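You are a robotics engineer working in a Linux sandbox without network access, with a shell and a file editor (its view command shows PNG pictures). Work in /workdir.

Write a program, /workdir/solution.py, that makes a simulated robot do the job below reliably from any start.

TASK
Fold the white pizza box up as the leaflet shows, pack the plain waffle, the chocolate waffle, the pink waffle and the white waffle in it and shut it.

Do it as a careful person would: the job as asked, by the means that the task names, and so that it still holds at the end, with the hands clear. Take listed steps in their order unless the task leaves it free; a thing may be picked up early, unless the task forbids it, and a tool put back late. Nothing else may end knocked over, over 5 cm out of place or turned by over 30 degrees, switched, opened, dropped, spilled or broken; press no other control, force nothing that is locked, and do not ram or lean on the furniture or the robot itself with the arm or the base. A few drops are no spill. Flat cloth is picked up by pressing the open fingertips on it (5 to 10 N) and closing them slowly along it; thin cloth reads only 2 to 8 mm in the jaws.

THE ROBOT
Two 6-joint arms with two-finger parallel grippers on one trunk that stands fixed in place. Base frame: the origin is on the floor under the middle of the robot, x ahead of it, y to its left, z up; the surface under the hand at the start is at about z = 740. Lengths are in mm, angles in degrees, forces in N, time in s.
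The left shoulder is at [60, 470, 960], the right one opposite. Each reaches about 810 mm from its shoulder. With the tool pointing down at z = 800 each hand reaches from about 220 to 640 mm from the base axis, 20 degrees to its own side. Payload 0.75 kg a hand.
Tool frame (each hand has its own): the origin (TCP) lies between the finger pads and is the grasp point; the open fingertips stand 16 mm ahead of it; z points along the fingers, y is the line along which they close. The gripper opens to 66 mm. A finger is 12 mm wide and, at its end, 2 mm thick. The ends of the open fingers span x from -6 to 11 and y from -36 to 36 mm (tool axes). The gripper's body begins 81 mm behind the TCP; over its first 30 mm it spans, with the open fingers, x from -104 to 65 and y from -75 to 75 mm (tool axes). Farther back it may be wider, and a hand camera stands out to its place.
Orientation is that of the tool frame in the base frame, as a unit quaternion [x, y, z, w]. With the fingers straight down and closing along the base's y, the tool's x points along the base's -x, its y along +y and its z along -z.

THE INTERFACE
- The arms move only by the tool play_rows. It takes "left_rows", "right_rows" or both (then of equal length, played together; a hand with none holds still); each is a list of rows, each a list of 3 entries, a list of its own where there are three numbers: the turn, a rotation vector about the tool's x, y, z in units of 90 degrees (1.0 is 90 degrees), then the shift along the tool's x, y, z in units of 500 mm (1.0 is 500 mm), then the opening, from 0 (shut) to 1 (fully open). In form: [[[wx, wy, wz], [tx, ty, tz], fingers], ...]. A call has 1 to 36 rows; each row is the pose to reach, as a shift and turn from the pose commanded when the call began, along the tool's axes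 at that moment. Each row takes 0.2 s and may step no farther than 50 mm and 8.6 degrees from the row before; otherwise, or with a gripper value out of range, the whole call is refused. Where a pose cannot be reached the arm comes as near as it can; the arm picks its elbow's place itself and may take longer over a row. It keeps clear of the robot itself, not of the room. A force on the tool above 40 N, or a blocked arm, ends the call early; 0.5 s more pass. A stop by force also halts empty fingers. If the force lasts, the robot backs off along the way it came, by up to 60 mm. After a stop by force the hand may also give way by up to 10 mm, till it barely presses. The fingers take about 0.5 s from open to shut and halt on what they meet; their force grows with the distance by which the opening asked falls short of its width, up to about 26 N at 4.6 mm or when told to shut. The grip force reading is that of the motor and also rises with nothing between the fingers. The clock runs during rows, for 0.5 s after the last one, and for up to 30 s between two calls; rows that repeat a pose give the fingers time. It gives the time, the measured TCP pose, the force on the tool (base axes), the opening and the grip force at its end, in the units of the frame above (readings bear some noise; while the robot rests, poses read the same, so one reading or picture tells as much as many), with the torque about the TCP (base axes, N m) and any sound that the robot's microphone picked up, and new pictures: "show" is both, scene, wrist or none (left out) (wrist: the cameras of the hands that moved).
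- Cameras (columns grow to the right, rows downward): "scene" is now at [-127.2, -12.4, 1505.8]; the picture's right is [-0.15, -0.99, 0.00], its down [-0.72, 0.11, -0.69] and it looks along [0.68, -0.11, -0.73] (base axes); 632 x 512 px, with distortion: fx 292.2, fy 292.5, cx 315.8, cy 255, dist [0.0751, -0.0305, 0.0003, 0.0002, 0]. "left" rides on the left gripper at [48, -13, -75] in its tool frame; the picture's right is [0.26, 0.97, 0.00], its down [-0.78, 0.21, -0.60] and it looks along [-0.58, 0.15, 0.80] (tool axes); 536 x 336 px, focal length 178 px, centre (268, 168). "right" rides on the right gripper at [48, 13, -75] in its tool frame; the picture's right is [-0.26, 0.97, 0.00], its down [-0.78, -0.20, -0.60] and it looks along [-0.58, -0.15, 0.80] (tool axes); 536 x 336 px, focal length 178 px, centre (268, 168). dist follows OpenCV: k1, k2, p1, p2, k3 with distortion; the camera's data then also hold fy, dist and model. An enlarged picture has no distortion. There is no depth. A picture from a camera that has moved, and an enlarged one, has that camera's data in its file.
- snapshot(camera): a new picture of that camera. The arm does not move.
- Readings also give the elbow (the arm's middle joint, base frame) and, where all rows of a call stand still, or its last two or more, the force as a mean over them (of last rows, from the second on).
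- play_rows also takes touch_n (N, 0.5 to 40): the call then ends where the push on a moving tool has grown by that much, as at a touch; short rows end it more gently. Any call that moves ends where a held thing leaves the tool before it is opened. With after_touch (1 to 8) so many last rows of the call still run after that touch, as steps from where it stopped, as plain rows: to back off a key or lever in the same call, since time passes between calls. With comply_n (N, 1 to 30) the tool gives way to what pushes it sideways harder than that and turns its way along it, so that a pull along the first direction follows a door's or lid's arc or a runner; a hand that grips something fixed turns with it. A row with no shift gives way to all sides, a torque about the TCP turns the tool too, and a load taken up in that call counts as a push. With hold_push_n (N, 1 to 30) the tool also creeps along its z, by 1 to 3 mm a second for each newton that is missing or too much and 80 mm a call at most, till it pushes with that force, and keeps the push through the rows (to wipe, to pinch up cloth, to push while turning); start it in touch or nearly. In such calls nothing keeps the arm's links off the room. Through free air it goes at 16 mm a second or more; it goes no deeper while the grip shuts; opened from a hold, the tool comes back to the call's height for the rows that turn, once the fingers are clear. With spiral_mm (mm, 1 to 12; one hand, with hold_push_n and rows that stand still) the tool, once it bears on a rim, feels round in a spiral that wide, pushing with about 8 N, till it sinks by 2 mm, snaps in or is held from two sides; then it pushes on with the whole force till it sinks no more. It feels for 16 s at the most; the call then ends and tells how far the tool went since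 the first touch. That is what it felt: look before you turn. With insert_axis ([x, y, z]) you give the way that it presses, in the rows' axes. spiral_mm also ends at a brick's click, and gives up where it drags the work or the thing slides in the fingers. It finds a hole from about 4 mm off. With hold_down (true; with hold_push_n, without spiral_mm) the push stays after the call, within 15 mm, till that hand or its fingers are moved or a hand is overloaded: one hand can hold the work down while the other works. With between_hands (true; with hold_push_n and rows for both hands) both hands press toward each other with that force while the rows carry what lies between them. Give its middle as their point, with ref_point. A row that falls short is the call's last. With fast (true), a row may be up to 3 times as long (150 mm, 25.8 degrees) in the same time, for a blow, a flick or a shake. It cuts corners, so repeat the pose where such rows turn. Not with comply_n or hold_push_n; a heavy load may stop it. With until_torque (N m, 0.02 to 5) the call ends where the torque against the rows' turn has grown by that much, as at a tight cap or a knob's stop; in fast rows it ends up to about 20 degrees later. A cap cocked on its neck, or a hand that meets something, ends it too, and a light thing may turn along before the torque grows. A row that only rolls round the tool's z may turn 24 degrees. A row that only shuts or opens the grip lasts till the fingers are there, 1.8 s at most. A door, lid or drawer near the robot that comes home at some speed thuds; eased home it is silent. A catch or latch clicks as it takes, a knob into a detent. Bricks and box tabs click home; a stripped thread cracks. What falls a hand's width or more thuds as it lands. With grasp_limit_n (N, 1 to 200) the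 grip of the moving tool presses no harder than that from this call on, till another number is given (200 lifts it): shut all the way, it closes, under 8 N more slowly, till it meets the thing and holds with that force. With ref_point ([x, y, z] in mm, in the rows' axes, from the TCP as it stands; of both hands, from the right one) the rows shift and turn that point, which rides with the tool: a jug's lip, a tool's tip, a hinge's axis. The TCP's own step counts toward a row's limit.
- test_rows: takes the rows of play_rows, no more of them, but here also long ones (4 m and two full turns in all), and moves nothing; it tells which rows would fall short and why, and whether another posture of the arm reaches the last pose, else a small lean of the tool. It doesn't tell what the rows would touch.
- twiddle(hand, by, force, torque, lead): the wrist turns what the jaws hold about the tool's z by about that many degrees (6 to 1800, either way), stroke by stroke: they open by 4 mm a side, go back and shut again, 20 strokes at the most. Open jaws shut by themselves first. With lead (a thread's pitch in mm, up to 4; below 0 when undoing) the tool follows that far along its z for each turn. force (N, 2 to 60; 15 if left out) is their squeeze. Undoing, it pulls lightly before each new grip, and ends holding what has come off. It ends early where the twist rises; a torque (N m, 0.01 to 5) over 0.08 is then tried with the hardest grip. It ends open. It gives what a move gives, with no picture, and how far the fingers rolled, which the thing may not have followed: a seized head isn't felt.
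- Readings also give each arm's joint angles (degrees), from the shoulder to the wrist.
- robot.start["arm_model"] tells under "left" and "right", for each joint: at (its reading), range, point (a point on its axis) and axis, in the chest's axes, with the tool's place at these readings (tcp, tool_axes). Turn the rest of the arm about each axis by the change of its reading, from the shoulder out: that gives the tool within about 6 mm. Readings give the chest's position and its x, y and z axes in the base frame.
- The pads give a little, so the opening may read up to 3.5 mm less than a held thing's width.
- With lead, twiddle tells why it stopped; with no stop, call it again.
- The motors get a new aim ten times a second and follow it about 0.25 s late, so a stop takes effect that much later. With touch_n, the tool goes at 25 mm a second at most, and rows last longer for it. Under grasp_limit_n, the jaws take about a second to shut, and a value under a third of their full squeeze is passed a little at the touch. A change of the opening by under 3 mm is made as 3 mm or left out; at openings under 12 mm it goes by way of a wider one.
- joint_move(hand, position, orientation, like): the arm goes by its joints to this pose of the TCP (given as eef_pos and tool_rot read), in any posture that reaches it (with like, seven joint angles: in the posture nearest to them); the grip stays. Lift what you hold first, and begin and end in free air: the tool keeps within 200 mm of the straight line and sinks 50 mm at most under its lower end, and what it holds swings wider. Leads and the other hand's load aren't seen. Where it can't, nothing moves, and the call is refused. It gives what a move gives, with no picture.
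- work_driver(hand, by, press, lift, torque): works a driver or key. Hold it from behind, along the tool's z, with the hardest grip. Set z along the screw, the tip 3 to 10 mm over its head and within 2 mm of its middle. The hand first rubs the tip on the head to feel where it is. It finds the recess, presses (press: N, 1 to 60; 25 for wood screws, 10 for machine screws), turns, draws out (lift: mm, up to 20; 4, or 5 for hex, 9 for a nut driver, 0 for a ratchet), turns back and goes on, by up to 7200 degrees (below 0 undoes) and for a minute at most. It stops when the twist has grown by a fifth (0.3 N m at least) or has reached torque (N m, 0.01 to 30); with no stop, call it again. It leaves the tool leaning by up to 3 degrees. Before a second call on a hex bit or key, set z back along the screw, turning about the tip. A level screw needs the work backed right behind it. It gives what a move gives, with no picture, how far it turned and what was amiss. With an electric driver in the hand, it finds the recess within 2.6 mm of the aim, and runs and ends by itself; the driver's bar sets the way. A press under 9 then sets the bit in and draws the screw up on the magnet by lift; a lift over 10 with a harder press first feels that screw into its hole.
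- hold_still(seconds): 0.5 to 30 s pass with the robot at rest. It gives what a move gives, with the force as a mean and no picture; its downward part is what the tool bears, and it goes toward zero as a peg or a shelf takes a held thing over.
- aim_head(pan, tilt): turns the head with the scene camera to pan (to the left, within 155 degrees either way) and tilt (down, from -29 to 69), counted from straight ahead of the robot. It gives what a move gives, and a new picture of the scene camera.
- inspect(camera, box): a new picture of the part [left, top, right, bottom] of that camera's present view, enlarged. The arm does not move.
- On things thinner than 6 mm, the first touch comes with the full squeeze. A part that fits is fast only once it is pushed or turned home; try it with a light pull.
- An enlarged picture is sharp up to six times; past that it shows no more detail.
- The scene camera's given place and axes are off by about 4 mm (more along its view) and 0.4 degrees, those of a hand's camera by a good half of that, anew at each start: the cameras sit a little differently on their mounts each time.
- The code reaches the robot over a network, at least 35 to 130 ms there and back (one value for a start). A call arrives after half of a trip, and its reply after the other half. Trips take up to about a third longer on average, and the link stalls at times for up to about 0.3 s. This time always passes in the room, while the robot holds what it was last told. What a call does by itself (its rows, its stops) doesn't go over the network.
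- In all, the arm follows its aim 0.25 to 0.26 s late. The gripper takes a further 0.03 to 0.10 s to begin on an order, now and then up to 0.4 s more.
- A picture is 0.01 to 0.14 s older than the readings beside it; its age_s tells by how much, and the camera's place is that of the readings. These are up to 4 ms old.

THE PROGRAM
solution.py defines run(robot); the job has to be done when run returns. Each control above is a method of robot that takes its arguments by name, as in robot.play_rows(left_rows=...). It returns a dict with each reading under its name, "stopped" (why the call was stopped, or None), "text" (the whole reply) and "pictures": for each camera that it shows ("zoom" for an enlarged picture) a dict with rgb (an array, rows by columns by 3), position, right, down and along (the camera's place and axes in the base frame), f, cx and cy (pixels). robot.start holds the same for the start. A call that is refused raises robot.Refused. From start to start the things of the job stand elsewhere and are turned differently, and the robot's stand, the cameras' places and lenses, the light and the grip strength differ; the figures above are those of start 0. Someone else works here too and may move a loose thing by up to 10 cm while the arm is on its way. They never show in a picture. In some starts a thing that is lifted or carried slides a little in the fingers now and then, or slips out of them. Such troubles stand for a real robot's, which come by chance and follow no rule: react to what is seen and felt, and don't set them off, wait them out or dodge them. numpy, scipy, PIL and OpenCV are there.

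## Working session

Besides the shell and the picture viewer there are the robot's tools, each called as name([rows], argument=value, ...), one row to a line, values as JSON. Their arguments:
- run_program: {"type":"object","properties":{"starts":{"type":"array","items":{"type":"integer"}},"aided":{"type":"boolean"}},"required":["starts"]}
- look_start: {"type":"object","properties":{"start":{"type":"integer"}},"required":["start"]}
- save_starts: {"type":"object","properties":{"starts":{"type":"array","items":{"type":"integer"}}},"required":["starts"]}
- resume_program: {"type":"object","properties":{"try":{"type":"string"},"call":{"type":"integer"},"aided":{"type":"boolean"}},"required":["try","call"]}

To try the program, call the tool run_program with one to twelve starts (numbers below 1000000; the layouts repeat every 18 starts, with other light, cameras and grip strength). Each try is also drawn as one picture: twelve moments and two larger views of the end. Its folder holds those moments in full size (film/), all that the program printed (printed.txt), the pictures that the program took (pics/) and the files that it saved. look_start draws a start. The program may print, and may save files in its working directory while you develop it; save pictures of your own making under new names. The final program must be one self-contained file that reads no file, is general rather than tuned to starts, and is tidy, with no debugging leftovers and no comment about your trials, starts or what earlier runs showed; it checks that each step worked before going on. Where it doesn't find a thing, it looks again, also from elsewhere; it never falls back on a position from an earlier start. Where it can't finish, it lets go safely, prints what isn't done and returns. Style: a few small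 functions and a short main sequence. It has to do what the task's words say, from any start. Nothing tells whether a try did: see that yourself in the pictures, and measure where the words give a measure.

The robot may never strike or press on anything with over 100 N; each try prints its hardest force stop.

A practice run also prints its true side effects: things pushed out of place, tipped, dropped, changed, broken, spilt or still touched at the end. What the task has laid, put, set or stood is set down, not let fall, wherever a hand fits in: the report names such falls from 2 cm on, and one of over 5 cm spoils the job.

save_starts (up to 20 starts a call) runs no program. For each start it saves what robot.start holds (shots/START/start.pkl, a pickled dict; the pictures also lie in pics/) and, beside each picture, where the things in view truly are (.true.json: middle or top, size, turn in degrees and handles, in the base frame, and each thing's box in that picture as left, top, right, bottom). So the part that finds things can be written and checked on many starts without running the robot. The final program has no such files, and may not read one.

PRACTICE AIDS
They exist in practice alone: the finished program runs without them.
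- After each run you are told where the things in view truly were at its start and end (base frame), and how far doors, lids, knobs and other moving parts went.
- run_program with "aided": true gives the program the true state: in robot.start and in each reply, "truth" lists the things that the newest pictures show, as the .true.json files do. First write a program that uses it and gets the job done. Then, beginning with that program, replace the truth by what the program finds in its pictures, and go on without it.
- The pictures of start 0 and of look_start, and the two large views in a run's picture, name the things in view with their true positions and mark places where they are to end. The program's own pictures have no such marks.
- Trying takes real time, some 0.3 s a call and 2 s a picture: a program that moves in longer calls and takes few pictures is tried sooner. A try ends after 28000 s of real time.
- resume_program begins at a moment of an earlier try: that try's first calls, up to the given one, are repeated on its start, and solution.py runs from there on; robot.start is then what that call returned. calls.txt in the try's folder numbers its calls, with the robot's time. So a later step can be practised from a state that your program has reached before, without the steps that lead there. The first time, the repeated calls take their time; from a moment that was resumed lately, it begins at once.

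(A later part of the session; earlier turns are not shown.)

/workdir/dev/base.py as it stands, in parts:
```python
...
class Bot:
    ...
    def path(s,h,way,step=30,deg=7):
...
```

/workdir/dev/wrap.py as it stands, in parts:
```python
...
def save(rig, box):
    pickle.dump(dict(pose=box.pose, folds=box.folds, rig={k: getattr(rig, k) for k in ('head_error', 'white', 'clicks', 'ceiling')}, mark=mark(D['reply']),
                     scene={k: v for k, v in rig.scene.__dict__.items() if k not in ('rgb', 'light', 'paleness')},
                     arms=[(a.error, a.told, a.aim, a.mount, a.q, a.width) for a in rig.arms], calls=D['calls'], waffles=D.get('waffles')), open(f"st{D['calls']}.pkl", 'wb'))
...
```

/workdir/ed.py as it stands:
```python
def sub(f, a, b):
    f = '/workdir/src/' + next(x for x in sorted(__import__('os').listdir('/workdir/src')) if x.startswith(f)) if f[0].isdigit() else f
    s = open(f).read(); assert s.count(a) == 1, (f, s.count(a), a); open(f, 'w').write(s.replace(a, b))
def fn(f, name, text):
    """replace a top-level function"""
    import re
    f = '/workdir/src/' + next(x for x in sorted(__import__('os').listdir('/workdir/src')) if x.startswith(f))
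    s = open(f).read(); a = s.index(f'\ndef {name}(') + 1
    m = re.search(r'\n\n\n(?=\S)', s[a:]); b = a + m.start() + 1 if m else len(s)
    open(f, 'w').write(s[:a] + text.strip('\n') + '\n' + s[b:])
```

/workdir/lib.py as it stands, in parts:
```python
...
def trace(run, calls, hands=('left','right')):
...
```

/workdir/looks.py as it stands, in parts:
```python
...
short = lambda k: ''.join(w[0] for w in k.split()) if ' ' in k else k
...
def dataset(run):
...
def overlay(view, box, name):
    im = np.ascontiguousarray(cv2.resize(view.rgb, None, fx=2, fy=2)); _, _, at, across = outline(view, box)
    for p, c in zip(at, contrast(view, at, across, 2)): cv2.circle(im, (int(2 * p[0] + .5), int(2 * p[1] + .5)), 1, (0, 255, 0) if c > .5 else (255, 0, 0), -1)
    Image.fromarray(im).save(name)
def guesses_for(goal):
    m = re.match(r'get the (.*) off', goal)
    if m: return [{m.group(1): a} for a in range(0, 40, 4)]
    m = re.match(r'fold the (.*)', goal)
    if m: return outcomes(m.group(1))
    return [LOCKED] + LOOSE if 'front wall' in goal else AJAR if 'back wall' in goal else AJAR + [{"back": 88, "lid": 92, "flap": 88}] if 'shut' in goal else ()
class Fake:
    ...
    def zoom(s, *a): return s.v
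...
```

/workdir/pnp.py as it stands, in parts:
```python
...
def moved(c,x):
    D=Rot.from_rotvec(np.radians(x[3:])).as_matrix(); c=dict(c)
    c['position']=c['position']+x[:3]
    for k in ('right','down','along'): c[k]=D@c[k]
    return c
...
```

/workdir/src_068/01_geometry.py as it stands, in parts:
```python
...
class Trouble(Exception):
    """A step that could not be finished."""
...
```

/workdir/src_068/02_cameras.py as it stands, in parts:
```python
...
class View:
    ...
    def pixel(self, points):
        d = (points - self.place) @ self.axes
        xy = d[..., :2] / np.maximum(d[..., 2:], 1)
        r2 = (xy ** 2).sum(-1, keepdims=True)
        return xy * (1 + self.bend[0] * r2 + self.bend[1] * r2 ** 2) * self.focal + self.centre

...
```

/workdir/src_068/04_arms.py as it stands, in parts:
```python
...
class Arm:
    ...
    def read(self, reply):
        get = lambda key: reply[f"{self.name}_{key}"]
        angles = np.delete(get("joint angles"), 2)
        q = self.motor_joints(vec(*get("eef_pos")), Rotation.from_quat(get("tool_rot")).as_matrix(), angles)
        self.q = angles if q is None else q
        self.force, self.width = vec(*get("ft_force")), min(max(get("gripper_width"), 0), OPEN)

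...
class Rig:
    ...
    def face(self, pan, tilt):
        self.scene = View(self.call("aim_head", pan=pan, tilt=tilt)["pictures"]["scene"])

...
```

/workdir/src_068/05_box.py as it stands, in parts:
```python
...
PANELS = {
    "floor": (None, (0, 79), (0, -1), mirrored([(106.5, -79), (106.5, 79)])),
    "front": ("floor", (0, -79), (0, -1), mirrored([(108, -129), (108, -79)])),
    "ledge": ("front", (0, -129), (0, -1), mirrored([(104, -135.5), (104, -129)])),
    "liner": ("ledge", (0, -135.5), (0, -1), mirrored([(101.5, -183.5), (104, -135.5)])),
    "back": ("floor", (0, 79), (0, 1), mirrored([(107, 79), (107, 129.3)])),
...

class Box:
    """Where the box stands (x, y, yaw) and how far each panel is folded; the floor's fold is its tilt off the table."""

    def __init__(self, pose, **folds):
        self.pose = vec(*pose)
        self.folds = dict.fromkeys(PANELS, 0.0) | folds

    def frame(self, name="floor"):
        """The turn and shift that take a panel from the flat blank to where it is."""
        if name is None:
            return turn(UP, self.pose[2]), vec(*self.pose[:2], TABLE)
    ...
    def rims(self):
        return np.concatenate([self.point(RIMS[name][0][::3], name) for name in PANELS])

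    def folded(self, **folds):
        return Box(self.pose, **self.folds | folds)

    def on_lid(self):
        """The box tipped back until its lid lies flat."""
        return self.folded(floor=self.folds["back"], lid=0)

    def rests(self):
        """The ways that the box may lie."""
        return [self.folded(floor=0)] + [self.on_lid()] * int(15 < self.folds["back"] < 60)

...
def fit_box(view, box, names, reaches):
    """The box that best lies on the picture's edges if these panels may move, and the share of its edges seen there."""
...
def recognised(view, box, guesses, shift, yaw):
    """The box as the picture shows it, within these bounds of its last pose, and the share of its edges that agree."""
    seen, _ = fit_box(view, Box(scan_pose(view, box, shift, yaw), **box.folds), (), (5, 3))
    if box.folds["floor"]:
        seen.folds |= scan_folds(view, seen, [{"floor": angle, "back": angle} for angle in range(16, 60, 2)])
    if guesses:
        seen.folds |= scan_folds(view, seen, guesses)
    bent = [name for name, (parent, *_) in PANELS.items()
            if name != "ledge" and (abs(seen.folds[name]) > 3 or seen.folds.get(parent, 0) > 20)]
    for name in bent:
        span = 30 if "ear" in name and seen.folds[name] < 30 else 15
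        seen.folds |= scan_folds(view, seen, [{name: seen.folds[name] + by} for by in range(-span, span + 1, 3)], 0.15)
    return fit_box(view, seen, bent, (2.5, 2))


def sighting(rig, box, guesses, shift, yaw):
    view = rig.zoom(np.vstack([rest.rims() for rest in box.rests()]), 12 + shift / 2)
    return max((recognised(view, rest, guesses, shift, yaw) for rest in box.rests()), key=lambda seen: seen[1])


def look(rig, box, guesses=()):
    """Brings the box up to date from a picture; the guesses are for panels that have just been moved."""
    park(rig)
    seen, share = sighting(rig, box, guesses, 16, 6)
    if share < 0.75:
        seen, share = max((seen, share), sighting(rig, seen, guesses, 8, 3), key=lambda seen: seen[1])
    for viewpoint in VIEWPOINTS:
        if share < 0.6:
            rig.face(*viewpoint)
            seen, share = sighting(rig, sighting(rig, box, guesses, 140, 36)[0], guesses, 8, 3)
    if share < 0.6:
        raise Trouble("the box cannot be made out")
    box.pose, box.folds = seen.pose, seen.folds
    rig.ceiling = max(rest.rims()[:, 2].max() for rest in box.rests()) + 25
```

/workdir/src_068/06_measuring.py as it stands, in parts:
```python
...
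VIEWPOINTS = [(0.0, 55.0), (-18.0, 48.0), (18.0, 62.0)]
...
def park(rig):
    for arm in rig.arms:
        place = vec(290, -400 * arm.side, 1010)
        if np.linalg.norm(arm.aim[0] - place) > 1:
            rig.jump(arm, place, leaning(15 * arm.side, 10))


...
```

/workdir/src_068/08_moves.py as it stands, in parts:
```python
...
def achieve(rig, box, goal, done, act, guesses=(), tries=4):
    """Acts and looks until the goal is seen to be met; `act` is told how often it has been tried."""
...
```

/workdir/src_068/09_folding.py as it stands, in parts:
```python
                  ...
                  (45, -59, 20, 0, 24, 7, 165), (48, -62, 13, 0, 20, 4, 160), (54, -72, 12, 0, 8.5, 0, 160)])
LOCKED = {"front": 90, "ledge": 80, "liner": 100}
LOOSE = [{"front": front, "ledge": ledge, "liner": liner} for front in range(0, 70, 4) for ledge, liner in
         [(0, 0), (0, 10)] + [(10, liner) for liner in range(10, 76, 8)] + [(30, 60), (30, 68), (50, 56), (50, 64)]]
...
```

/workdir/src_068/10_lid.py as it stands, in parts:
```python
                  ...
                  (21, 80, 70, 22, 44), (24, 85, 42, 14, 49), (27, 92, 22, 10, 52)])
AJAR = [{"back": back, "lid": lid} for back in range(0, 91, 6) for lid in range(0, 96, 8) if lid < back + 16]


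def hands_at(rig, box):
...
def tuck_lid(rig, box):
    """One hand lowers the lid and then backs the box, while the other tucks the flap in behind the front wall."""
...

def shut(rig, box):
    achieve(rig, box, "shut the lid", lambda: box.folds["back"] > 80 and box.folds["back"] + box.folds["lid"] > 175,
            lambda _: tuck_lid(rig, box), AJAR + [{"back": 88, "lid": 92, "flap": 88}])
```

View /tmp/m.png

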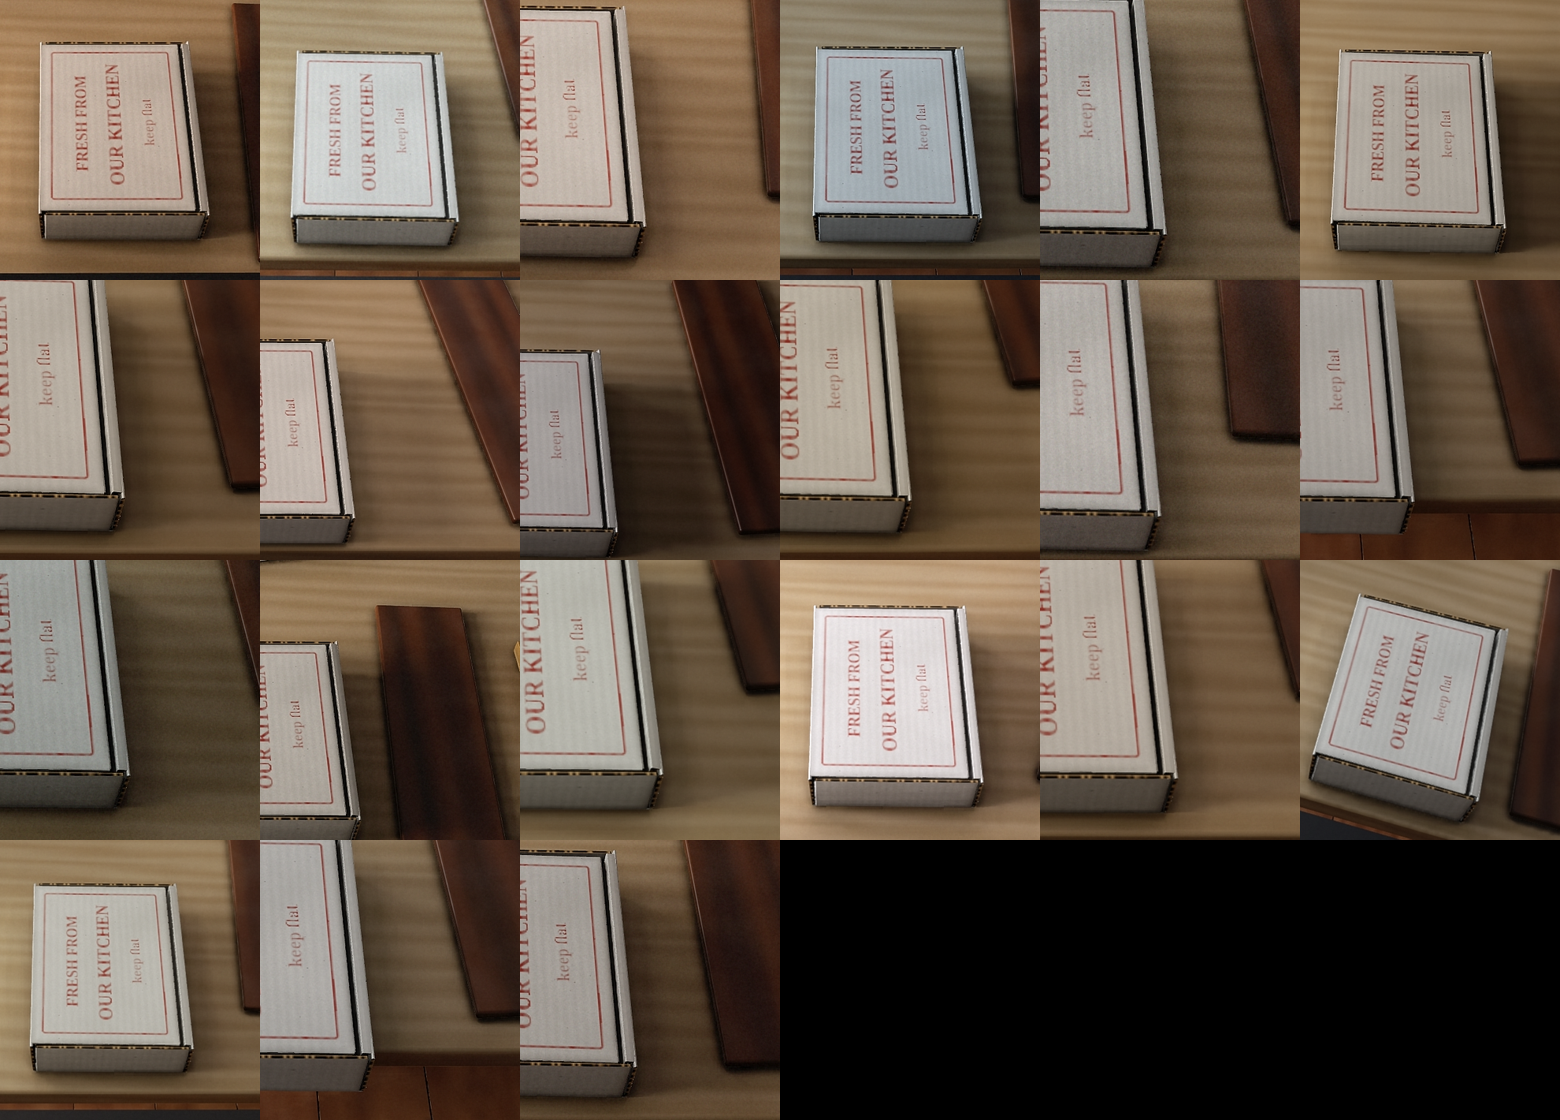

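```bash
cd /workdir && python3 - <<'E'
from ed import *
sub('09','''LOCKED = {"front": 90, "ledge": 80, "liner": 100}
''','')
sub('05','''

class Box:''','''LOCKED = {"front": 90, "ledge": 80, "liner": 100, "left side": 89, "right side": 89, "left front ear": 88, "right front ear": 88}


class Box:''')
sub('05','''    bent = [name for name, (parent, *_) in PANELS.items()
            if name != "ledge" and (abs(seen.folds[name]) > 3 or seen.folds.get(parent, 0) > 20)]''','''    bent = [name for name, (parent, *_) in PANELS.items()
            if name not in (LOCKED if seen.locked() else ["ledge"]) and (abs(seen.folds[name]) > 3 or seen.folds.get(parent, 0) > 20)]''')
sub('05','''    def on_lid(self):''','''    def locked(self):
        return self.folds["ledge"] == LOCKED["ledge"]

    def on_lid(self):''')
sub('05','''    view = rig.zoom(np.vstack([rest.rims() for rest in box.rests()]), 12 + shift / 2)''','''    view = rig.zoom(np.vstack([each.rims() for each in box.rests() + [box.folded(**guess) for guess in guesses]]), 12 + shift / 2)''')
E
sed -n 20,32p src/05_box.py
cat > t2.py <<'E'
import sys; sys.argv=['x']; exec(open('looks.py').read())
import os
SHUT={"back": 88, "lid": 92, "flap": 88}
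def padded(v,n=150):
    v=copy.copy(v)
    for k in ('light','paleness'): setattr(v,k,np.pad(getattr(v,k),n,mode='edge'))
    v.rgb=np.pad(v.rgb,((n,n),(n,n),(0,0)),mode='edge'); v.centre=v.centre+n; v.size=v.size+2*n; return v
for r in sorted(glob.glob('runs/0[56][789]_start*')):
    if os.path.exists(r+'/trace.txt') and 'shut the lid' in open(r+'/trace.txt').read():
        ds=dataset(r[5:]); k=[i for i,d in enumerate(ds) if 'shut' in d['goal']][0]
        prior=ds[k-1]['old'].folded(**LOCKED)
        for d,name in ((ds[k],'shut'),(ds[k-1],'open')):
            s,sh=sighting(Fake(padded(d['view'])),prior.folded(**SHUT),AJAR+[SHUT],16,6)
            print(r[5:],name,round(sh,2),s.pose-prior.pose,folded({k:s.folds[k] for k in ('back','lid','flap')}),end=' | ')
        print()
E
python3 t2.py
```

```text
    for name, parent, crease, outward, corners in (
            ("side", "floor", (106.5, 0), (1, 0), [(106.5, -75.7), (157, -75.7), (157, 75.7), (106.5, 75.7)]),
            ("front ear", hand + "side", (125, -75.7), (0, -1),
             [(110, -75.7), (110, -135.4), (145, -135.4), (155, -115.4), (155, -75.7)]),
            ("back ear", hand + "side", (125, 75.7), (0, 1), [(110, 75.7), (155, 75.7), (155, 113), (145, 133), (110, 133)]),
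            ("wing", "lid", (102.4, 218), (1, 0),
             [(102.4, 136), (110, 137), (120, 143), (132, 158), (144.5, 182), (144.5, 254), (102.4, 270)])):
        PANELS[hand + name] = (parent, (s * crease[0], crease[1]), (s * outward[0], outward[1]),
                               [(s * x, y) for x, y in corners[::s]])
LOCKED = {"front": 90, "ledge": 80, "liner": 100, "left side": 89, "right side": 89, "left front ear": 88, "right front ear": 88}


class Box:
057_start0 shut 0.67 [-5.  -8.   0.1] back=88 lid=98 flap=87 | 057_start0 open 0.64 [-0.7  0.2  0. ] back=31 flap=80 | 
057_start1 shut 0.61 [-4.3 -2.8  0.1] back=88 lid=99 flap=88 | 057_start1 open 0.49 [-0.4 -2.1 -0.1] back=7 lid=17 flap=85 | 
057_start16 shut 0.72 [-1.8 -6.8 -0.4] back=88 lid=93 flap=88 | 057_start16 open 0.56 [-0.5 -4.   0. ] back=16 lid=2 flap=87 | 
057_start3 shut 0.67 [-4.1 -6.3 -0.4] back=88 lid=98 flap=88 | 057_start3 open 0.52 [-0.5 -0.5  0. ] back=14 lid=3 flap=90 | 
057_start4 shut 0.58 [-4.4 -8.5 -0.8] back=88 lid=99 flap=88 | 057_start4 open 0.68 [-0.5 -2.1  0.1] back=30 flap=79 | 
057_start7 shut 0.75 [-5.  -4.9 -0. ] back=88 lid=98 flap=89 | 057_start7 open 0.66 [-0.6 -1.6  0.2] back=29 lid=4 flap=76 | 
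059_start20 shut 0.72 [-0.8 -9.  -0.9] back=88 lid=99 flap=88 | 059_start20 open 0.68 [-0.4 -1.9  0.1] back=30 flap=79 | 
059_start23 shut 0.67 [-3.4 -4.5  0.3] back=88 lid=98 flap=88 | 059_start23 open 0.71 [-0.5 -0.9  0.1] back=30 flap=80 | 
059_start26 shut 0.7 [-0.8 -4.2 -0.3] back=88 lid=94 flap=92 | 059_start26 open 0.63 [-0.7 -1.4  0. ] back=31 flap=78 | 
059_start28 shut 0.67 [ 0.8 -5.8  0.4] back=88 lid=99 flap=88 | 059_start28 open 0.68 [-0.4 -2.   0.1] back=29 flap=81 | 
059_start30 shut 0.65 [-6.6 -4.9 -0. ] back=87 lid=99 flap=88 | 059_start30 open 0.56 [-0.1 -0.7  0. ] back=13 lid=5 flap=83 | 
059_start31 shut 0.67 [ 2.8 -8.  -0.4] back=87 lid=99 flap=88 | 059_start31 open 0.75 [-0.2 -1.1 -0. ] back=28 lid=3 flap=76 | 
059_start35 shut 0.73 [-7.2 -9.  -0.7] back=88 lid=93 flap=92 | 059_start35 open 0.64 [-0.8 -0.9  0. ] back=30 flap=81 | 
068_start36 shut 0.71 [-0.6 -4.8 -0.1] back=88 lid=98 flap=88 | 068_start36 open 0.58 [-0.3 -1.2  0.1] back=27 flap=88 | 
068_start37 shut 0.67 [ 1.3 -9.6 -0.7] back=88 lid=95 flap=88 | 068_start37 open 0.47 [-0.9 -1.3 -0. ] back=91 lid=67 flap=88 | 
068_start43 shut 0.66 [-7.8 -5.5  0.5] back=88 lid=99 flap=88 | 068_start43 open 0.5 [-0.7 -2.7 -0. ] back=9 lid=10 flap=97 | 
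068_start45 shut 0.67 [-1.4 -3.7  0. ] back=88 lid=99 flap=83 | 068_start45 open 0.69 [-0.5 -0.1  0.1] back=30 flap=78 | 
068_start47 shut 0.68 [-1.2 -3.4 -0.2] back=87 lid=100 flap=88 | 068_start47 open 0.76 [-0.1 -1.1  0. ] back=28 flap=77 | 
068_start48 shut 0.67 [ 1.8 -6.5 -0.4] back=87 lid=99 flap=88 | 068_start48 open 0.72 [-0.3 -1.3  0.1] back=28 lid=2 flap=76 | 
068_start49 shut 0.68 [-1.1 -5.6 -0.2] back=87 lid=99 flap=88 | 068_start49 open 0.73 [-0.  -0.9 -0.1] back=27 lid=2 flap=78 | 
068_start51 shut 0.79 [-4.1 -9.5 -0.4] back=87 lid=98 flap=89 | 068_start51 open 0.73 [-0.4 -1.5  0.1] back=31 flap=78 | 
```

```bash
cd /workdir && cat > t3.py <<'E'
import sys; sys.argv=['x']; exec(open('looks.py').read())
SHUT={"back": 88, "lid": 92, "flap": 88}
for n,r in enumerate(('057_start4','068_start36')):
    ds=dataset(r); k=[i for i,d in enumerate(ds) if 'shut' in d['goal']][0]
    prior=ds[k-1]['old'].folded(**LOCKED)
    s,sh=sighting(Fake(ds[k]['view']),prior.folded(**SHUT),(),16,6)
    s2,sh2=fit_box(ds[k]['view'],s.folded(**SHUT),(),(2.5,2)); print(sh,sh2,s.pose,s2.pose,folded(s.folds))
    overlay(ds[k]['view'],s2,f'/tmp/o{n}.png')
    im=Image.open(f'/tmp/o{n}.png'); p=ds[k]['view'].pixel(s2.rims())*2
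    im.crop((*(p.min(0)-30),*(p.max(0)+30))).resize((700,800)).save(f'/tmp/o{n}.png')
m=Image.new('RGB',(1400,800)); [m.paste(Image.open(f'/tmp/o{n}.png'),(700*n,0)) for n in (0,1)]; m.save('/tmp/m.png')
E
python3 t3.py
```

```text
0.5816993464052288 0.6064981949458483 [366.2 -65.3 359.1] [366.  -65.2 359.2] front=90 ledge=80 liner=100 back=88 lid=99 flap=88 rs=89 rfe=88 rbe=81 rw=104 ls=89 lfe=88 lbe=81 lw=86
0.7133105802047781 0.7241379310344828 [370.3 -64.8 360.3] [370.3 -64.8 360.3] front=90 ledge=80 liner=100 back=88 lid=98 flap=88 rs=89 rfe=88 rbe=82 rw=103 ls=89 lfe=88 lbe=84 lw=87
```

View /tmp/m.png

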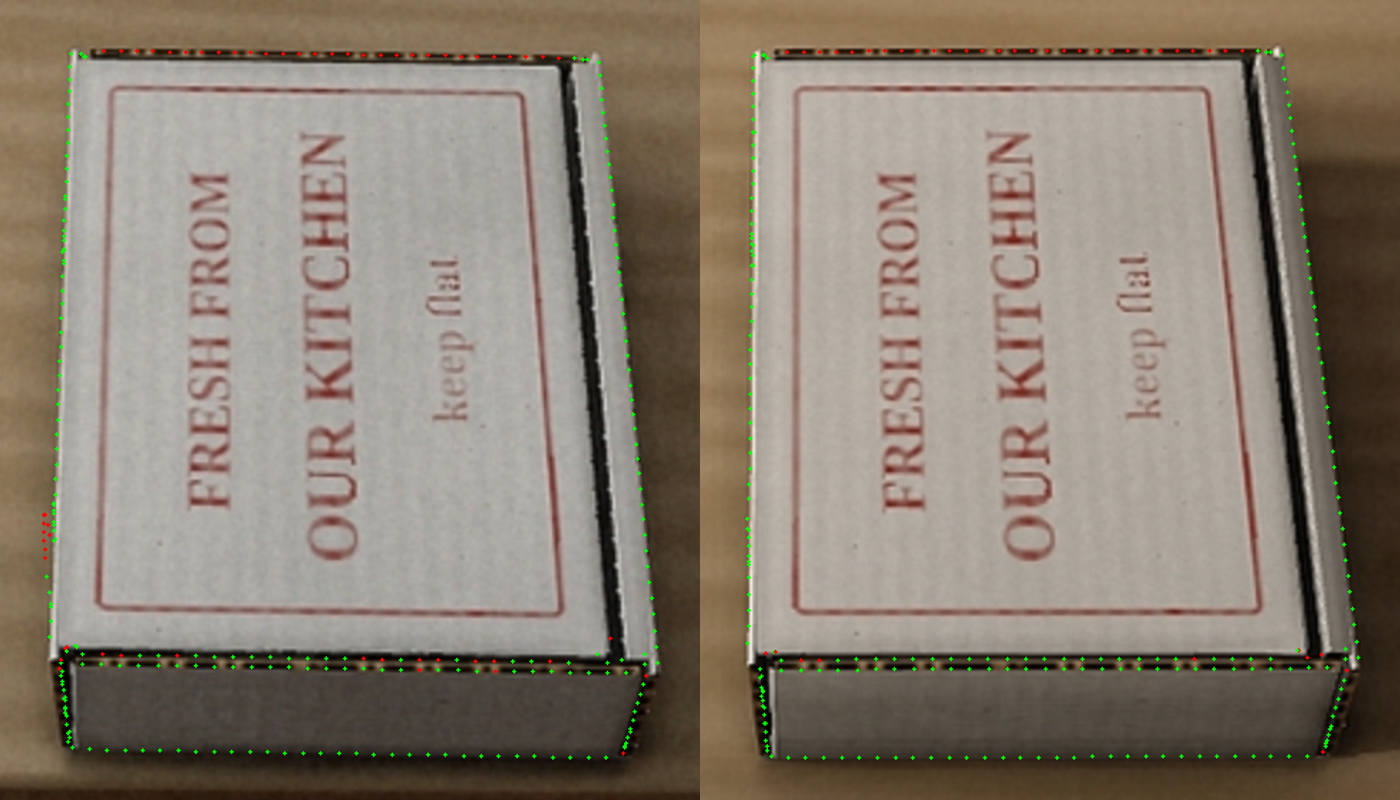

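```bash
cd /workdir && python3 - <<'E'
from ed import *
fn('05','look','''
def look(rig, box, guesses=()):
    """Brings the box up to date from a picture; the guesses are for panels that have just been moved."""
    park(rig)
    best = lambda *sightings: max(sightings, key=lambda seen: seen[1])
    seen, share = sighting(rig, box, guesses, 16, 6)
    if share < 0.75:
        seen, share = best((seen, share), sighting(rig, seen, guesses, 8, 3))
    for viewpoint in VIEWPOINTS:
        if share < 0.6:
            rig.face(*viewpoint)
            seen, share = best((seen, share), sighting(rig, sighting(rig, box, guesses, 140, 36)[0], guesses, 8, 3))
    if share < 0.5:
        raise Trouble("the box cannot be made out")
    box.pose, box.folds = seen.pose, seen.folds
    rig.ceiling = max(rest.rims()[:, 2].max() for rest in box.rests()) + 25
''')
fn('10','shut','''
def shut(rig, box):
    def act(_):
        tuck_lid(rig, box)
        box.folds |= SHUT
    achieve(rig, box, "shut the lid", lambda: box.folds["back"] > 80 and box.folds["back"] + box.folds["lid"] > 177,
            act, [guess | {"flap": box.folds["flap"]} for guess in AJAR] + [SHUT])
''')
sub('10','''if lid < back + 16]
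''','''if lid < back + 16]
SHUT = {"back": 88, "lid": 92, "flap": 88}
''')
E
cat > t4.py <<'E'
import sys; runs=sys.argv[1:]; sys.argv=['x']; exec(open('looks.py').read())
for run in runs:
    ds=dataset(run); k0=[i for i,d in enumerate(ds) if d['old'].locked()][0]; rng=np.random.default_rng(0); box=ds[k0]['old'].folded(**LOCKED); out=[]
    for d in ds[k0+1:]:
        if 'shut' in d['goal'] or 'lock' in d['goal']: continue
        prior = Box(d['old'].pose + rng.uniform(-1, 1, 3) * (6, 6, 2), **box.folds)
        if box.folds['back']<20 and d['old'].folds['back']>20: pass
        box, share = sighting(Fake(d['view']), prior, guesses_for(d['goal']), 16, 6)
        diff = {k: v for k, v in box.folds.items() if abs(v - d['old'].folds[k]) > 5 and k not in LOCKED}
        out.append(share)
        if diff or share<.68 or np.abs(box.pose - d['old'].pose).max()>2: print('  ',d['call'], d['goal'][:22], f"{d['share']:.2f}->{share:.2f}", box.pose - d['old'].pose, ' '.join(f"{short(k)}:{d['old'].folds[k]:.0f}>{v:.0f}" for k, v in diff.items()), d['off'])
    print(run,np.round(out,2).tolist())
E
(python3 t4.py 068_start42 068_start47 > /tmp/a.txt 2>&1 &  python3 t4.py 068_start36 068_start37 > /tmp/b.txt 2>&1; wait); cat /tmp/a.txt /tmp/b.txt
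```

```text
   462 get the right wing off 0.83->0.77 [-1.2  0.3  0.3] rw:16>21 [ 2.2 -3.1  0. ] 
   473 move the box 0.84->0.81 [-0.8  0.2  0.1] rw:16>21 [ 2.3 -2.8  0.5] 
   577 move the box 0.90->0.86 [-0.6 -0.1 -0. ] rw:98>16 [0.8 9.3 0.5] rfe=7
   623 fold the flap 0.80->0.66 [-0.4  1.   0.1] flap:72>64 rw:98>26 lw:99>27 [ 1.9 -3.7  0.4] 
   634 move the box 0.73->0.75 [ 0.2 -0.5 -0.1] rw:98>26 lw:108>26 [ 1.5 -2.   0.6] 
   646 move the box 0.79->0.60 [-1.6  0.7 -0.2] rw:102>26 lw:98>44 [ 2.2 -2.   0.4] 
   656 move the box 0.81->0.66 [-1.4  0.4 -0.1] rw:102>26 lw:98>58 [ 2.2 -2.4 -0.2] 
   666 move the box 0.79->0.65 [-1.3  1.9 -0.1] rw:102>26 lw:99>57 [ 2.6 -4.  -0. ] 
   676 move the box 0.79->0.65 [-1.2  0.6 -0.1] rw:103>25 lw:98>58 [ 2.6 -2.5 -0.1] 
   686 move the box 0.79->0.67 [-1.   0.4 -0.1] rw:102>25 lw:98>58 [ 1.9 -2.  -0.2] 
068_start42 [0.77, 0.81, 0.84, 0.84, 0.82, 0.9, 0.86, 0.66, 0.75, 0.6, 0.66, 0.65, 0.65, 0.67]
   422 move the box 0.83->0.68 [-0.7  1.1  0.2] rw:19>0 [-0.9 -3.4 -0.2] 
   448 get the left wing off  0.82->0.69 [-0.5  1.   0. ] rw:19>0 [-1.5 -3.3  0.1] 
   461 get the flap off the t 0.83->0.76 [-0.5  0.4  0.2] rw:20>0 [-1.4 -4.2 -0.1] 
   474 get the flap off the t 0.89->0.78 [-0.4  0.2  0. ] rw:19>0 [-1.1 -2.4  0.2] 
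   493 raise the back wall 0.93->0.77 [-0.6 -0.2  0.1] rw:19>0 [-0.8 -1.9  0.2] 
   504 move the box 0.93->0.85 [-0.3 -0.1  0.1] rw:19>0 [-1.5  9.4 -0.4] rfe=-5
   539 move the box 0.89->0.83 [-0.5 -0.1  0.1] rw:98>0 [-1.9  9.  -0.2] rfe=-5
   585 fold the flap 0.74->0.65 [-0.6 -0.2  0. ] rw:97>0 lw:100>21 [-1.6 -1.8 -0.4] 
   597 move the box 0.69->0.62 [20.   0.4 -0.4] floor:23>0 back:33>28 lid:14>3 rbe:84>91 rw:97>0 lw:96>27 [-20.6  -2.4   0.5] 
   608 move the box 0.58->0.64 [ 8.5 -0.1 -0.3] floor:8>0 lid:0>7 flap:82>69 rw:98>0 lbe:104>89 lw:93>27 [-9.  -1.9  0.4] 
   620 move the box 0.55->0.71 [-0.6 -4.7 -0.1] back:20>30 lid:10>1 flap:100>72 rw:90>0 lw:109>27 [-0.9  3.5 -0.3] flap=29 lw=9 lid=10
   641 move the box 0.79->0.64 [-0.4 -0.7 -0.1] rw:102>0 lw:97>27 [-0.  -0.9 -0.2] flap=8
   658 pack all the waffles 0.80->0.70 [-0.2 -1.6  0.1] rw:102>0 lw:97>27 [-0.4 -0.7 -0.1] flap=9
   675 pack all the waffles 0.77->0.70 [-0.4 -1.6 -0.1] lid:0>-9 rw:102>0 lw:97>27 [ 0.2 -0.6 -0.4] flap=10
   692 pack all the waffles 0.75->0.67 [-0.4 -1.3  0. ] lid:0>-9 rw:102>0 lw:97>27 [ 0.2 -1.  -0.5] flap=10
   709 pack all the waffles 0.83->0.66 [-0.2 -1.1  0.1] lid:0>-8 flap:70>82 rw:102>0 lw:97>37 [ 0.2 -1.4  0.1] 
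068_start47 [0.68, 0.69, 0.76, 0.78, 0.77, 0.85, 0.83, 0.65, 0.62, 0.64, 0.71, 0.64, 0.7, 0.7, 0.67, 0.66]
   531 move the box 0.88->0.74 [-0.1  0.  -0. ] rw:20>0 [ 0.2 -1.1  0.6] 
   557 get the left wing off  0.83->0.77 [-0.2  0.1  0.1] rw:15>0 [ 0.9 -0.8 -0.3] 
   570 get the flap off the t 0.90->0.79 [-0.2 -0.1  0. ] rw:15>0 [ 1.1 -1.4  0.3] 
   589 raise the back wall 0.92->0.76 [-0.4 -0.5  0.1] rw:20>0 [ 1.2 -0.7  0.5] 
   600 move the box 0.92->0.84 [-0.1 -0.1  0. ] rw:20>0 [-0.6 11.  -0.1] 
   635 move the box 0.89->0.81 [-0.4 -0.  -0. ] rw:98>0 [ 0.2 11.6  0.8] 
   681 fold the flap 0.84->0.71 [-0.6 -0.3  0.1] rw:98>0 lw:100>28 [0.3 8.6 0.7] 
   692 move the box 0.76->0.62 [-0.1 -0.8  0. ] rw:98>0 lw:99>21 [ 0.5 -0.1  0.7] 
   703 move the box 0.82->0.71 [ 0.  -0.5  0. ] rw:99>0 lw:107>24 [ 1.7 -0.2  0.6] 
   714 move the box 0.76->0.55 [-1.1  0.1  0.1] rw:104>0 lw:97>25 [ 1.2 -1.1  0.2] 
   725 move the box 0.13->0.12 [-7.5 11.9  3.6] back:33>18 lid:-5>2 flap:78>71 rbe:89>82 rw:110>0 lbe:93>85 lw:97>25 [-15.1 -84.6  -2.4] flap=12
   740 move the box 0.78->0.65 [-0.5  0.8 -0.7] back:32>27 flap:65>73 rw:104>0 lw:96>25 [ 1.9 -0.6  0.7] 
   757 pack all the waffles 0.78->0.64 [-1.   0.4 -0.4] flap:67>74 rw:103>0 lw:97>25 [ 2.5 -0.1  0.6] 
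   774 pack all the waffles 0.76->0.60 [-0.7 -0.5  0.1] flap:67>89 rw:103>0 lw:97>25 [ 2.1 -0.   0.6] 
   791 pack all the waffles 0.76->0.61 [-0.8 -0.8  0. ] flap:67>90 rw:103>0 lw:97>28 [2.3 0.5 0.3] 
   808 pack all the waffles 0.76->0.62 [-0.4 -1.4  0.2] back:33>28 flap:68>90 rw:103>0 lw:97>34 [1.9 1.  0.4] 
068_start36 [0.81, 0.74, 0.77, 0.79, 0.76, 0.84, 0.81, 0.71, 0.62, 0.71, 0.55, 0.12, 0.65, 0.64, 0.6, 0.61, 0.62]
   598 get the flap off the t 0.86->0.77 [-1.6 -0.1 -0.3] rw:29>48 [-3.7  4.3 -0.6] 
   617 raise the back wall 0.79->0.74 [-2.   0.4 -0.1]  [-3.1  4.1 -0.5] 
   663 move the box 0.91->0.82 [-1.  -0.  -0.1] lw:99>33 [-5.1 -8.7 -0.7] 
   709 fold the flap 0.88->0.67 [-1.4 -0.7 -0.2] rw:103>7 lw:98>44 [-5.  -8.3  0.1] 
   720 move the box 0.77->0.64 [-1.4 -1.8 -0.1] rw:104>-8 lw:97>54 [-3.4  6.3  0.4] 
   737 pack all the waffles 0.75->0.70 [-1.4 -2.  -0.1] rw:105>-16 lw:97>57 [-3.9  5.9  0.3] 
   754 pack all the waffles 0.78->0.69 [-2.  -1.3 -0. ] rw:104>-16 lw:97>57 [-3.5  4.9 -0.6] 
   771 pack all the waffles 0.77->0.68 [-1.6 -1.2 -0. ] rw:104>-16 lw:97>57 [-3.7  4.8  0.4] 
   788 pack all the waffles 0.73->0.66 [-1.4 -1.3  0. ] rw:104>-16 lw:97>57 [-3.7  4.9  0.4] 
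068_start37 [0.75, 0.75, 0.7, 0.73, 0.77, 0.74, 0.88, 0.82, 0.67, 0.64, 0.7, 0.69, 0.68, 0.66]
```

```bash
cd /workdir && cat > t4.py <<'E'
import sys; runs=sys.argv[1:]; sys.argv=['x']; exec(open('looks.py').read())
for run in runs:
    ds=dataset(run); k0=[i for i,d in enumerate(ds) if d['old'].locked()][0]; rng=np.random.default_rng(0); box=ds[k0]['old'].folded(**LOCKED); out=[]
    for d in ds[k0+1:]:
        if 'shut' in d['goal'] or 'lock' in d['goal'] or d['share']<.3: continue
        news={k:v for k,v in d['old'].folds.items() if ('wing' in k or k in ('flap','back')) and (abs(v-box.folds[k])>25 or (abs(box.folds[k])<4 and v>8))}
        prior = Box(d['old'].pose + rng.uniform(-1, 1, 3) * (6, 6, 2), **box.folds|news)
        box, share = sighting(Fake(d['view']), prior, (), 16, 6)
        diff = {k: v for k, v in box.folds.items() if abs(v - d['old'].folds[k]) > 6 and k not in LOCKED}
        out.append(share)
        if diff or share<.7 or np.abs(box.pose - d['old'].pose).max()>2: print('  ',d['call'], d['goal'][:22], f"{d['share']:.2f}->{share:.2f}", box.pose - d['old'].pose, ' '.join(f"{short(k)}:{d['old'].folds[k]:.0f}>{v:.0f}" for k, v in diff.items()), d['off'])
    print(run,np.round(out,2).tolist())
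E
(python3 t4.py 068_start42 068_start47 068_start43 > /tmp/a.txt 2>&1 &  python3 t4.py 068_start36 068_start37 068_start51 > /tmp/b.txt 2>&1; wait); cat /tmp/a.txt /tmp/b.txt
```

```text
   634 move the box 0.73->0.82 [ 0.2 -0.5  0. ] lw:108>99 [ 1.5 -2.   0.6] 
068_start42 [0.76, 0.81, 0.84, 0.84, 0.83, 0.9, 0.9, 0.74, 0.82, 0.71, 0.71, 0.73, 0.72, 0.74]
   461 get the flap off the t 0.83->0.74 [-0.4  1.3  0.2] flap:8>0 [-1.4 -4.2 -0.1] 
   597 move the box 0.69->0.75 [20.   0.5 -0.3] floor:23>0 back:33>21 flap:74>67 rbe:84>91 lw:96>109 [-20.6  -2.4   0.5] 
   608 move the box 0.58->0.77 [ 8.4 -0.  -0.2] floor:8>0 lid:0>12 flap:82>67 lbe:104>88 lw:93>108 [-9.  -1.9  0.4] 
   620 move the box 0.55->0.59 [-0.6 -4.7 -0.1] back:20>8 rw:90>105 [-0.9  3.5 -0.3] flap=29 lw=9 lid=10
   641 move the box 0.79->0.60 [-0.3 -1.7 -0. ] back:31>-4 lid:0>13 flap:79>94 [-0.  -0.9 -0.2] flap=8
   658 pack all the waffles 0.80->0.57 [-0.2 -1.7  0.1] lid:0>11 flap:80>106 [-0.4 -0.7 -0.1] flap=9
   675 pack all the waffles 0.77->0.53 [-0.3 -1.7 -0.1] back:30>24 lid:0>11 flap:81>106 [ 0.2 -0.6 -0.4] flap=10
   692 pack all the waffles 0.75->0.53 [-0.3 -1.4  0. ] lid:0>11 flap:81>106 [ 0.2 -1.  -0.5] flap=10
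   709 pack all the waffles 0.83->0.68 [-0.1 -1.1  0. ]  [ 0.2 -1.4  0.1] 
068_start47 [0.74, 0.76, 0.74, 0.82, 0.85, 0.93, 0.88, 0.76, 0.75, 0.77, 0.59, 0.6, 0.57, 0.53, 0.53, 0.68]
   470 get the flap off the t 0.82->0.82 [-0.6  0.1 -0.1] rw:53>27 [-3.  -5.4  0. ] 
   489 raise the back wall 0.78->0.79 [-1.2  0.6 -0. ] back:27>33 lid:7>-0 rw:46>26 [-2.8 -6.8 -0.1] 
   648 move the box 0.79->0.70 [-0.6 -2.1 -0.1] flap:74>82 [-2.9 -2.8 -0.4] 
   665 pack all the waffles 0.79->0.71 [-0.9 -2.   0.1] flap:74>81 [-2.2 -3.8 -0.1] 
   682 pack all the waffles 0.72->0.76 [-0.8 -2.8 -0. ] flap:88>70 [-3.  -2.3 -0. ] flap=17
   700 pack all the waffles 0.74->0.76 [-0.8 -2.7 -0. ]  [-3.  -3.  -0.1] flap=4
   718 pack all the waffles 0.78->0.73 [-0.7 -2.6  0. ]  [-3.  -2.7  0. ] 
068_start43 [0.9, 0.87, 0.81, 0.82, 0.79, 0.93, 0.77, 0.75, 0.73, 0.77, 0.9, 0.88, 0.7, 0.71, 0.76, 0.76, 0.73]
   740 move the box 0.78->0.69 [-0.7  0.7 -0.3] flap:65>81 [ 1.9 -0.6  0.7] 
068_start36 [0.81, 0.8, 0.8, 0.81, 0.83, 0.91, 0.88, 0.78, 0.72, 0.81, 0.71, 0.69, 0.75, 0.72, 0.76, 0.74]
   559 move the box 0.81->0.69 [-1.  -0.  -0.2]  [-3.6  4.5  0.1] 
   598 get the flap off the t 0.86->0.76 [-1.6 -0.1 -0.2] rw:29>48 [-3.7  4.3 -0.6] 
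   617 raise the back wall 0.79->0.74 [-2.   0.4 -0.1]  [-3.1  4.1 -0.5] 
   788 pack all the waffles 0.73->0.70 [-1.3 -1.3 -0.1]  [-3.7  4.9  0.4] 
068_start37 [0.75, 0.75, 0.69, 0.72, 0.76, 0.74, 0.88, 0.89, 0.83, 0.73, 0.75, 0.75, 0.74, 0.7]
068_start51 [0.88, 0.88, 0.82, 0.84, 0.79, 0.93, 0.92, 0.86, 0.82, 0.84, 0.81, 0.79, 0.74]
```

```bash
cd /workdir && python3 - <<'E'
from ed import *
sub('05','''    bent = [name for name, (parent, *_) in PANELS.items()
            if name not in (LOCKED if seen.locked() else ["ledge"]) and (abs(seen.folds[name]) > 3 or seen.folds.get(parent, 0) > 20)]''','''    settled = ["ledge", "lid", *(LOCKED if seen.locked() else ())]    # these change only with a guess
    bent = [name for name, (parent, *_) in PANELS.items()
            if name not in settled and (abs(seen.folds[name]) > 3 or seen.folds.get(parent, 0) > 20)]''')
E
sed -i 's/box=ds\[k0\]\[.old.\].folded(\*\*LOCKED)/box=ds[k0]["old"].folded(**LOCKED,lid=0)/' t4.py
(python3 t4.py 068_start42 068_start47 068_start43 > /tmp/a.txt 2>&1 &  python3 t4.py 068_start36 068_start37 059_start20 > /tmp/b.txt 2>&1; wait); cat /tmp/a.txt /tmp/b.txt
```

```text
   577 move the box 0.90->0.89 [-0.6  0.1  0. ] lw:28>51 [0.8 9.3 0.5] rfe=7
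   646 move the box 0.79->0.69 [-1.5  0.5 -0.1]  [ 2.2 -2.   0.4] 
068_start42 [0.76, 0.81, 0.84, 0.84, 0.83, 0.9, 0.89, 0.76, 0.8, 0.69, 0.71, 0.72, 0.74, 0.75]
   461 get the flap off the t 0.83->0.74 [-0.4  1.3  0.2] flap:8>0 [-1.4 -4.2 -0.1] 
   597 move the box 0.69->0.73 [20.   0.5 -0.3] floor:23>0 lid:14>0 rbe:84>91 lw:96>109 [-20.6  -2.4   0.5] 
   608 move the box 0.58->0.75 [ 8.4 -0.  -0.2] floor:8>0 back:23>29 flap:82>70 lbe:104>88 lw:93>109 [-9.  -1.9  0.4] 
   620 move the box 0.55->0.64 [-0.6 -4.9 -0.1] back:20>28 lid:10>0 rw:90>97 lw:109>102 [-0.9  3.5 -0.3] flap=29 lw=9 lid=10
   692 pack all the waffles 0.75->0.79 [-0.4 -1.3 -0.1] flap:81>70 [ 0.2 -1.  -0.5] flap=10
068_start47 [0.74, 0.76, 0.74, 0.82, 0.85, 0.92, 0.88, 0.76, 0.73, 0.75, 0.64, 0.77, 0.77, 0.73, 0.79, 0.79]
   470 get the flap off the t 0.82->0.82 [-0.6  0.1 -0.1] rw:53>27 [-3.  -5.4  0. ] 
   489 raise the back wall 0.78->0.79 [-1.2  0.6 -0. ] back:27>33 lid:7>0 rw:46>27 [-2.8 -6.8 -0.1] 
   648 move the box 0.79->0.78 [-0.5 -2.1 -0.1]  [-2.9 -2.8 -0.4] 
   665 pack all the waffles 0.79->0.78 [-1. -2.  0.]  [-2.2 -3.8 -0.1] 
   682 pack all the waffles 0.72->0.76 [-0.8 -2.8 -0. ] flap:88>70 [-3.  -2.3 -0. ] flap=17
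   700 pack all the waffles 0.74->0.75 [-0.7 -2.7 -0. ]  [-3.  -3.  -0.1] flap=4
   718 pack all the waffles 0.78->0.73 [-0.7 -2.6  0. ]  [-3.  -2.7  0. ] 
068_start43 [0.9, 0.87, 0.81, 0.82, 0.79, 0.93, 0.77, 0.76, 0.72, 0.76, 0.89, 0.87, 0.78, 0.78, 0.76, 0.75, 0.73]
   714 move the box 0.76->0.68 [-1.   1.2  0. ] rw:104>97 [ 1.2 -1.1  0.2] 
   740 move the box 0.78->0.66 [-0.5  1.5 -0.5] flap:65>85 rw:104>96 [ 1.9 -0.6  0.7] 
   757 pack all the waffles 0.78->0.65 [-0.9  0.9 -0.4] flap:67>86 rw:103>96 [ 2.5 -0.1  0.6] 
   774 pack all the waffles 0.76->0.62 [-0.6  0.9 -0.5] flap:67>86 rw:103>95 [ 2.1 -0.   0.6] 
   791 pack all the waffles 0.76->0.65 [-0.5  0.3 -0.7] flap:67>87 [2.3 0.5 0.3] 
   808 pack all the waffles 0.76->0.60 [-0.4 -0.  -0.6] flap:68>86 [1.9 1.  0.4] 
068_start36 [0.81, 0.8, 0.8, 0.81, 0.84, 0.91, 0.88, 0.86, 0.74, 0.79, 0.68, 0.66, 0.65, 0.62, 0.65, 0.6]
   559 move the box 0.81->0.69 [-1.  -0.  -0.2]  [-3.6  4.5  0.1] 
   598 get the flap off the t 0.86->0.76 [-1.6 -0.1 -0.2] rw:29>48 [-3.7  4.3 -0.6] 
   737 pack all the waffles 0.75->0.76 [-0.9 -2.1 -0.1]  [-3.9  5.9  0.3] 
   788 pack all the waffles 0.73->0.69 [-1.  -1.4 -0. ]  [-3.7  4.9  0.4] 
068_start37 [0.75, 0.75, 0.69, 0.72, 0.76, 0.73, 0.9, 0.85, 0.8, 0.73, 0.76, 0.7, 0.71, 0.69]
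   576 move the box 0.75->0.71 [-0.  -0.2 -0. ] back:23>30 lid:7>0 [ 6.6 -2.8 -0.5] 
   587 move the box 0.78->0.72 [-0.5 -1.4  0. ] rw:97>104 [ 5.8 -1.3 -0.1] flap=4
   667 pack all the waffles 0.75->0.68 [-0.3 -1.6  0. ]  [ 6.1 -0.6 -0. ] flap=13
059_start20 [0.81, 0.82, 0.84, 0.82, 0.84, 0.9, 0.87, 0.75, 0.71, 0.72, 0.83, 0.81, 0.71, 0.7, 0.68]
```

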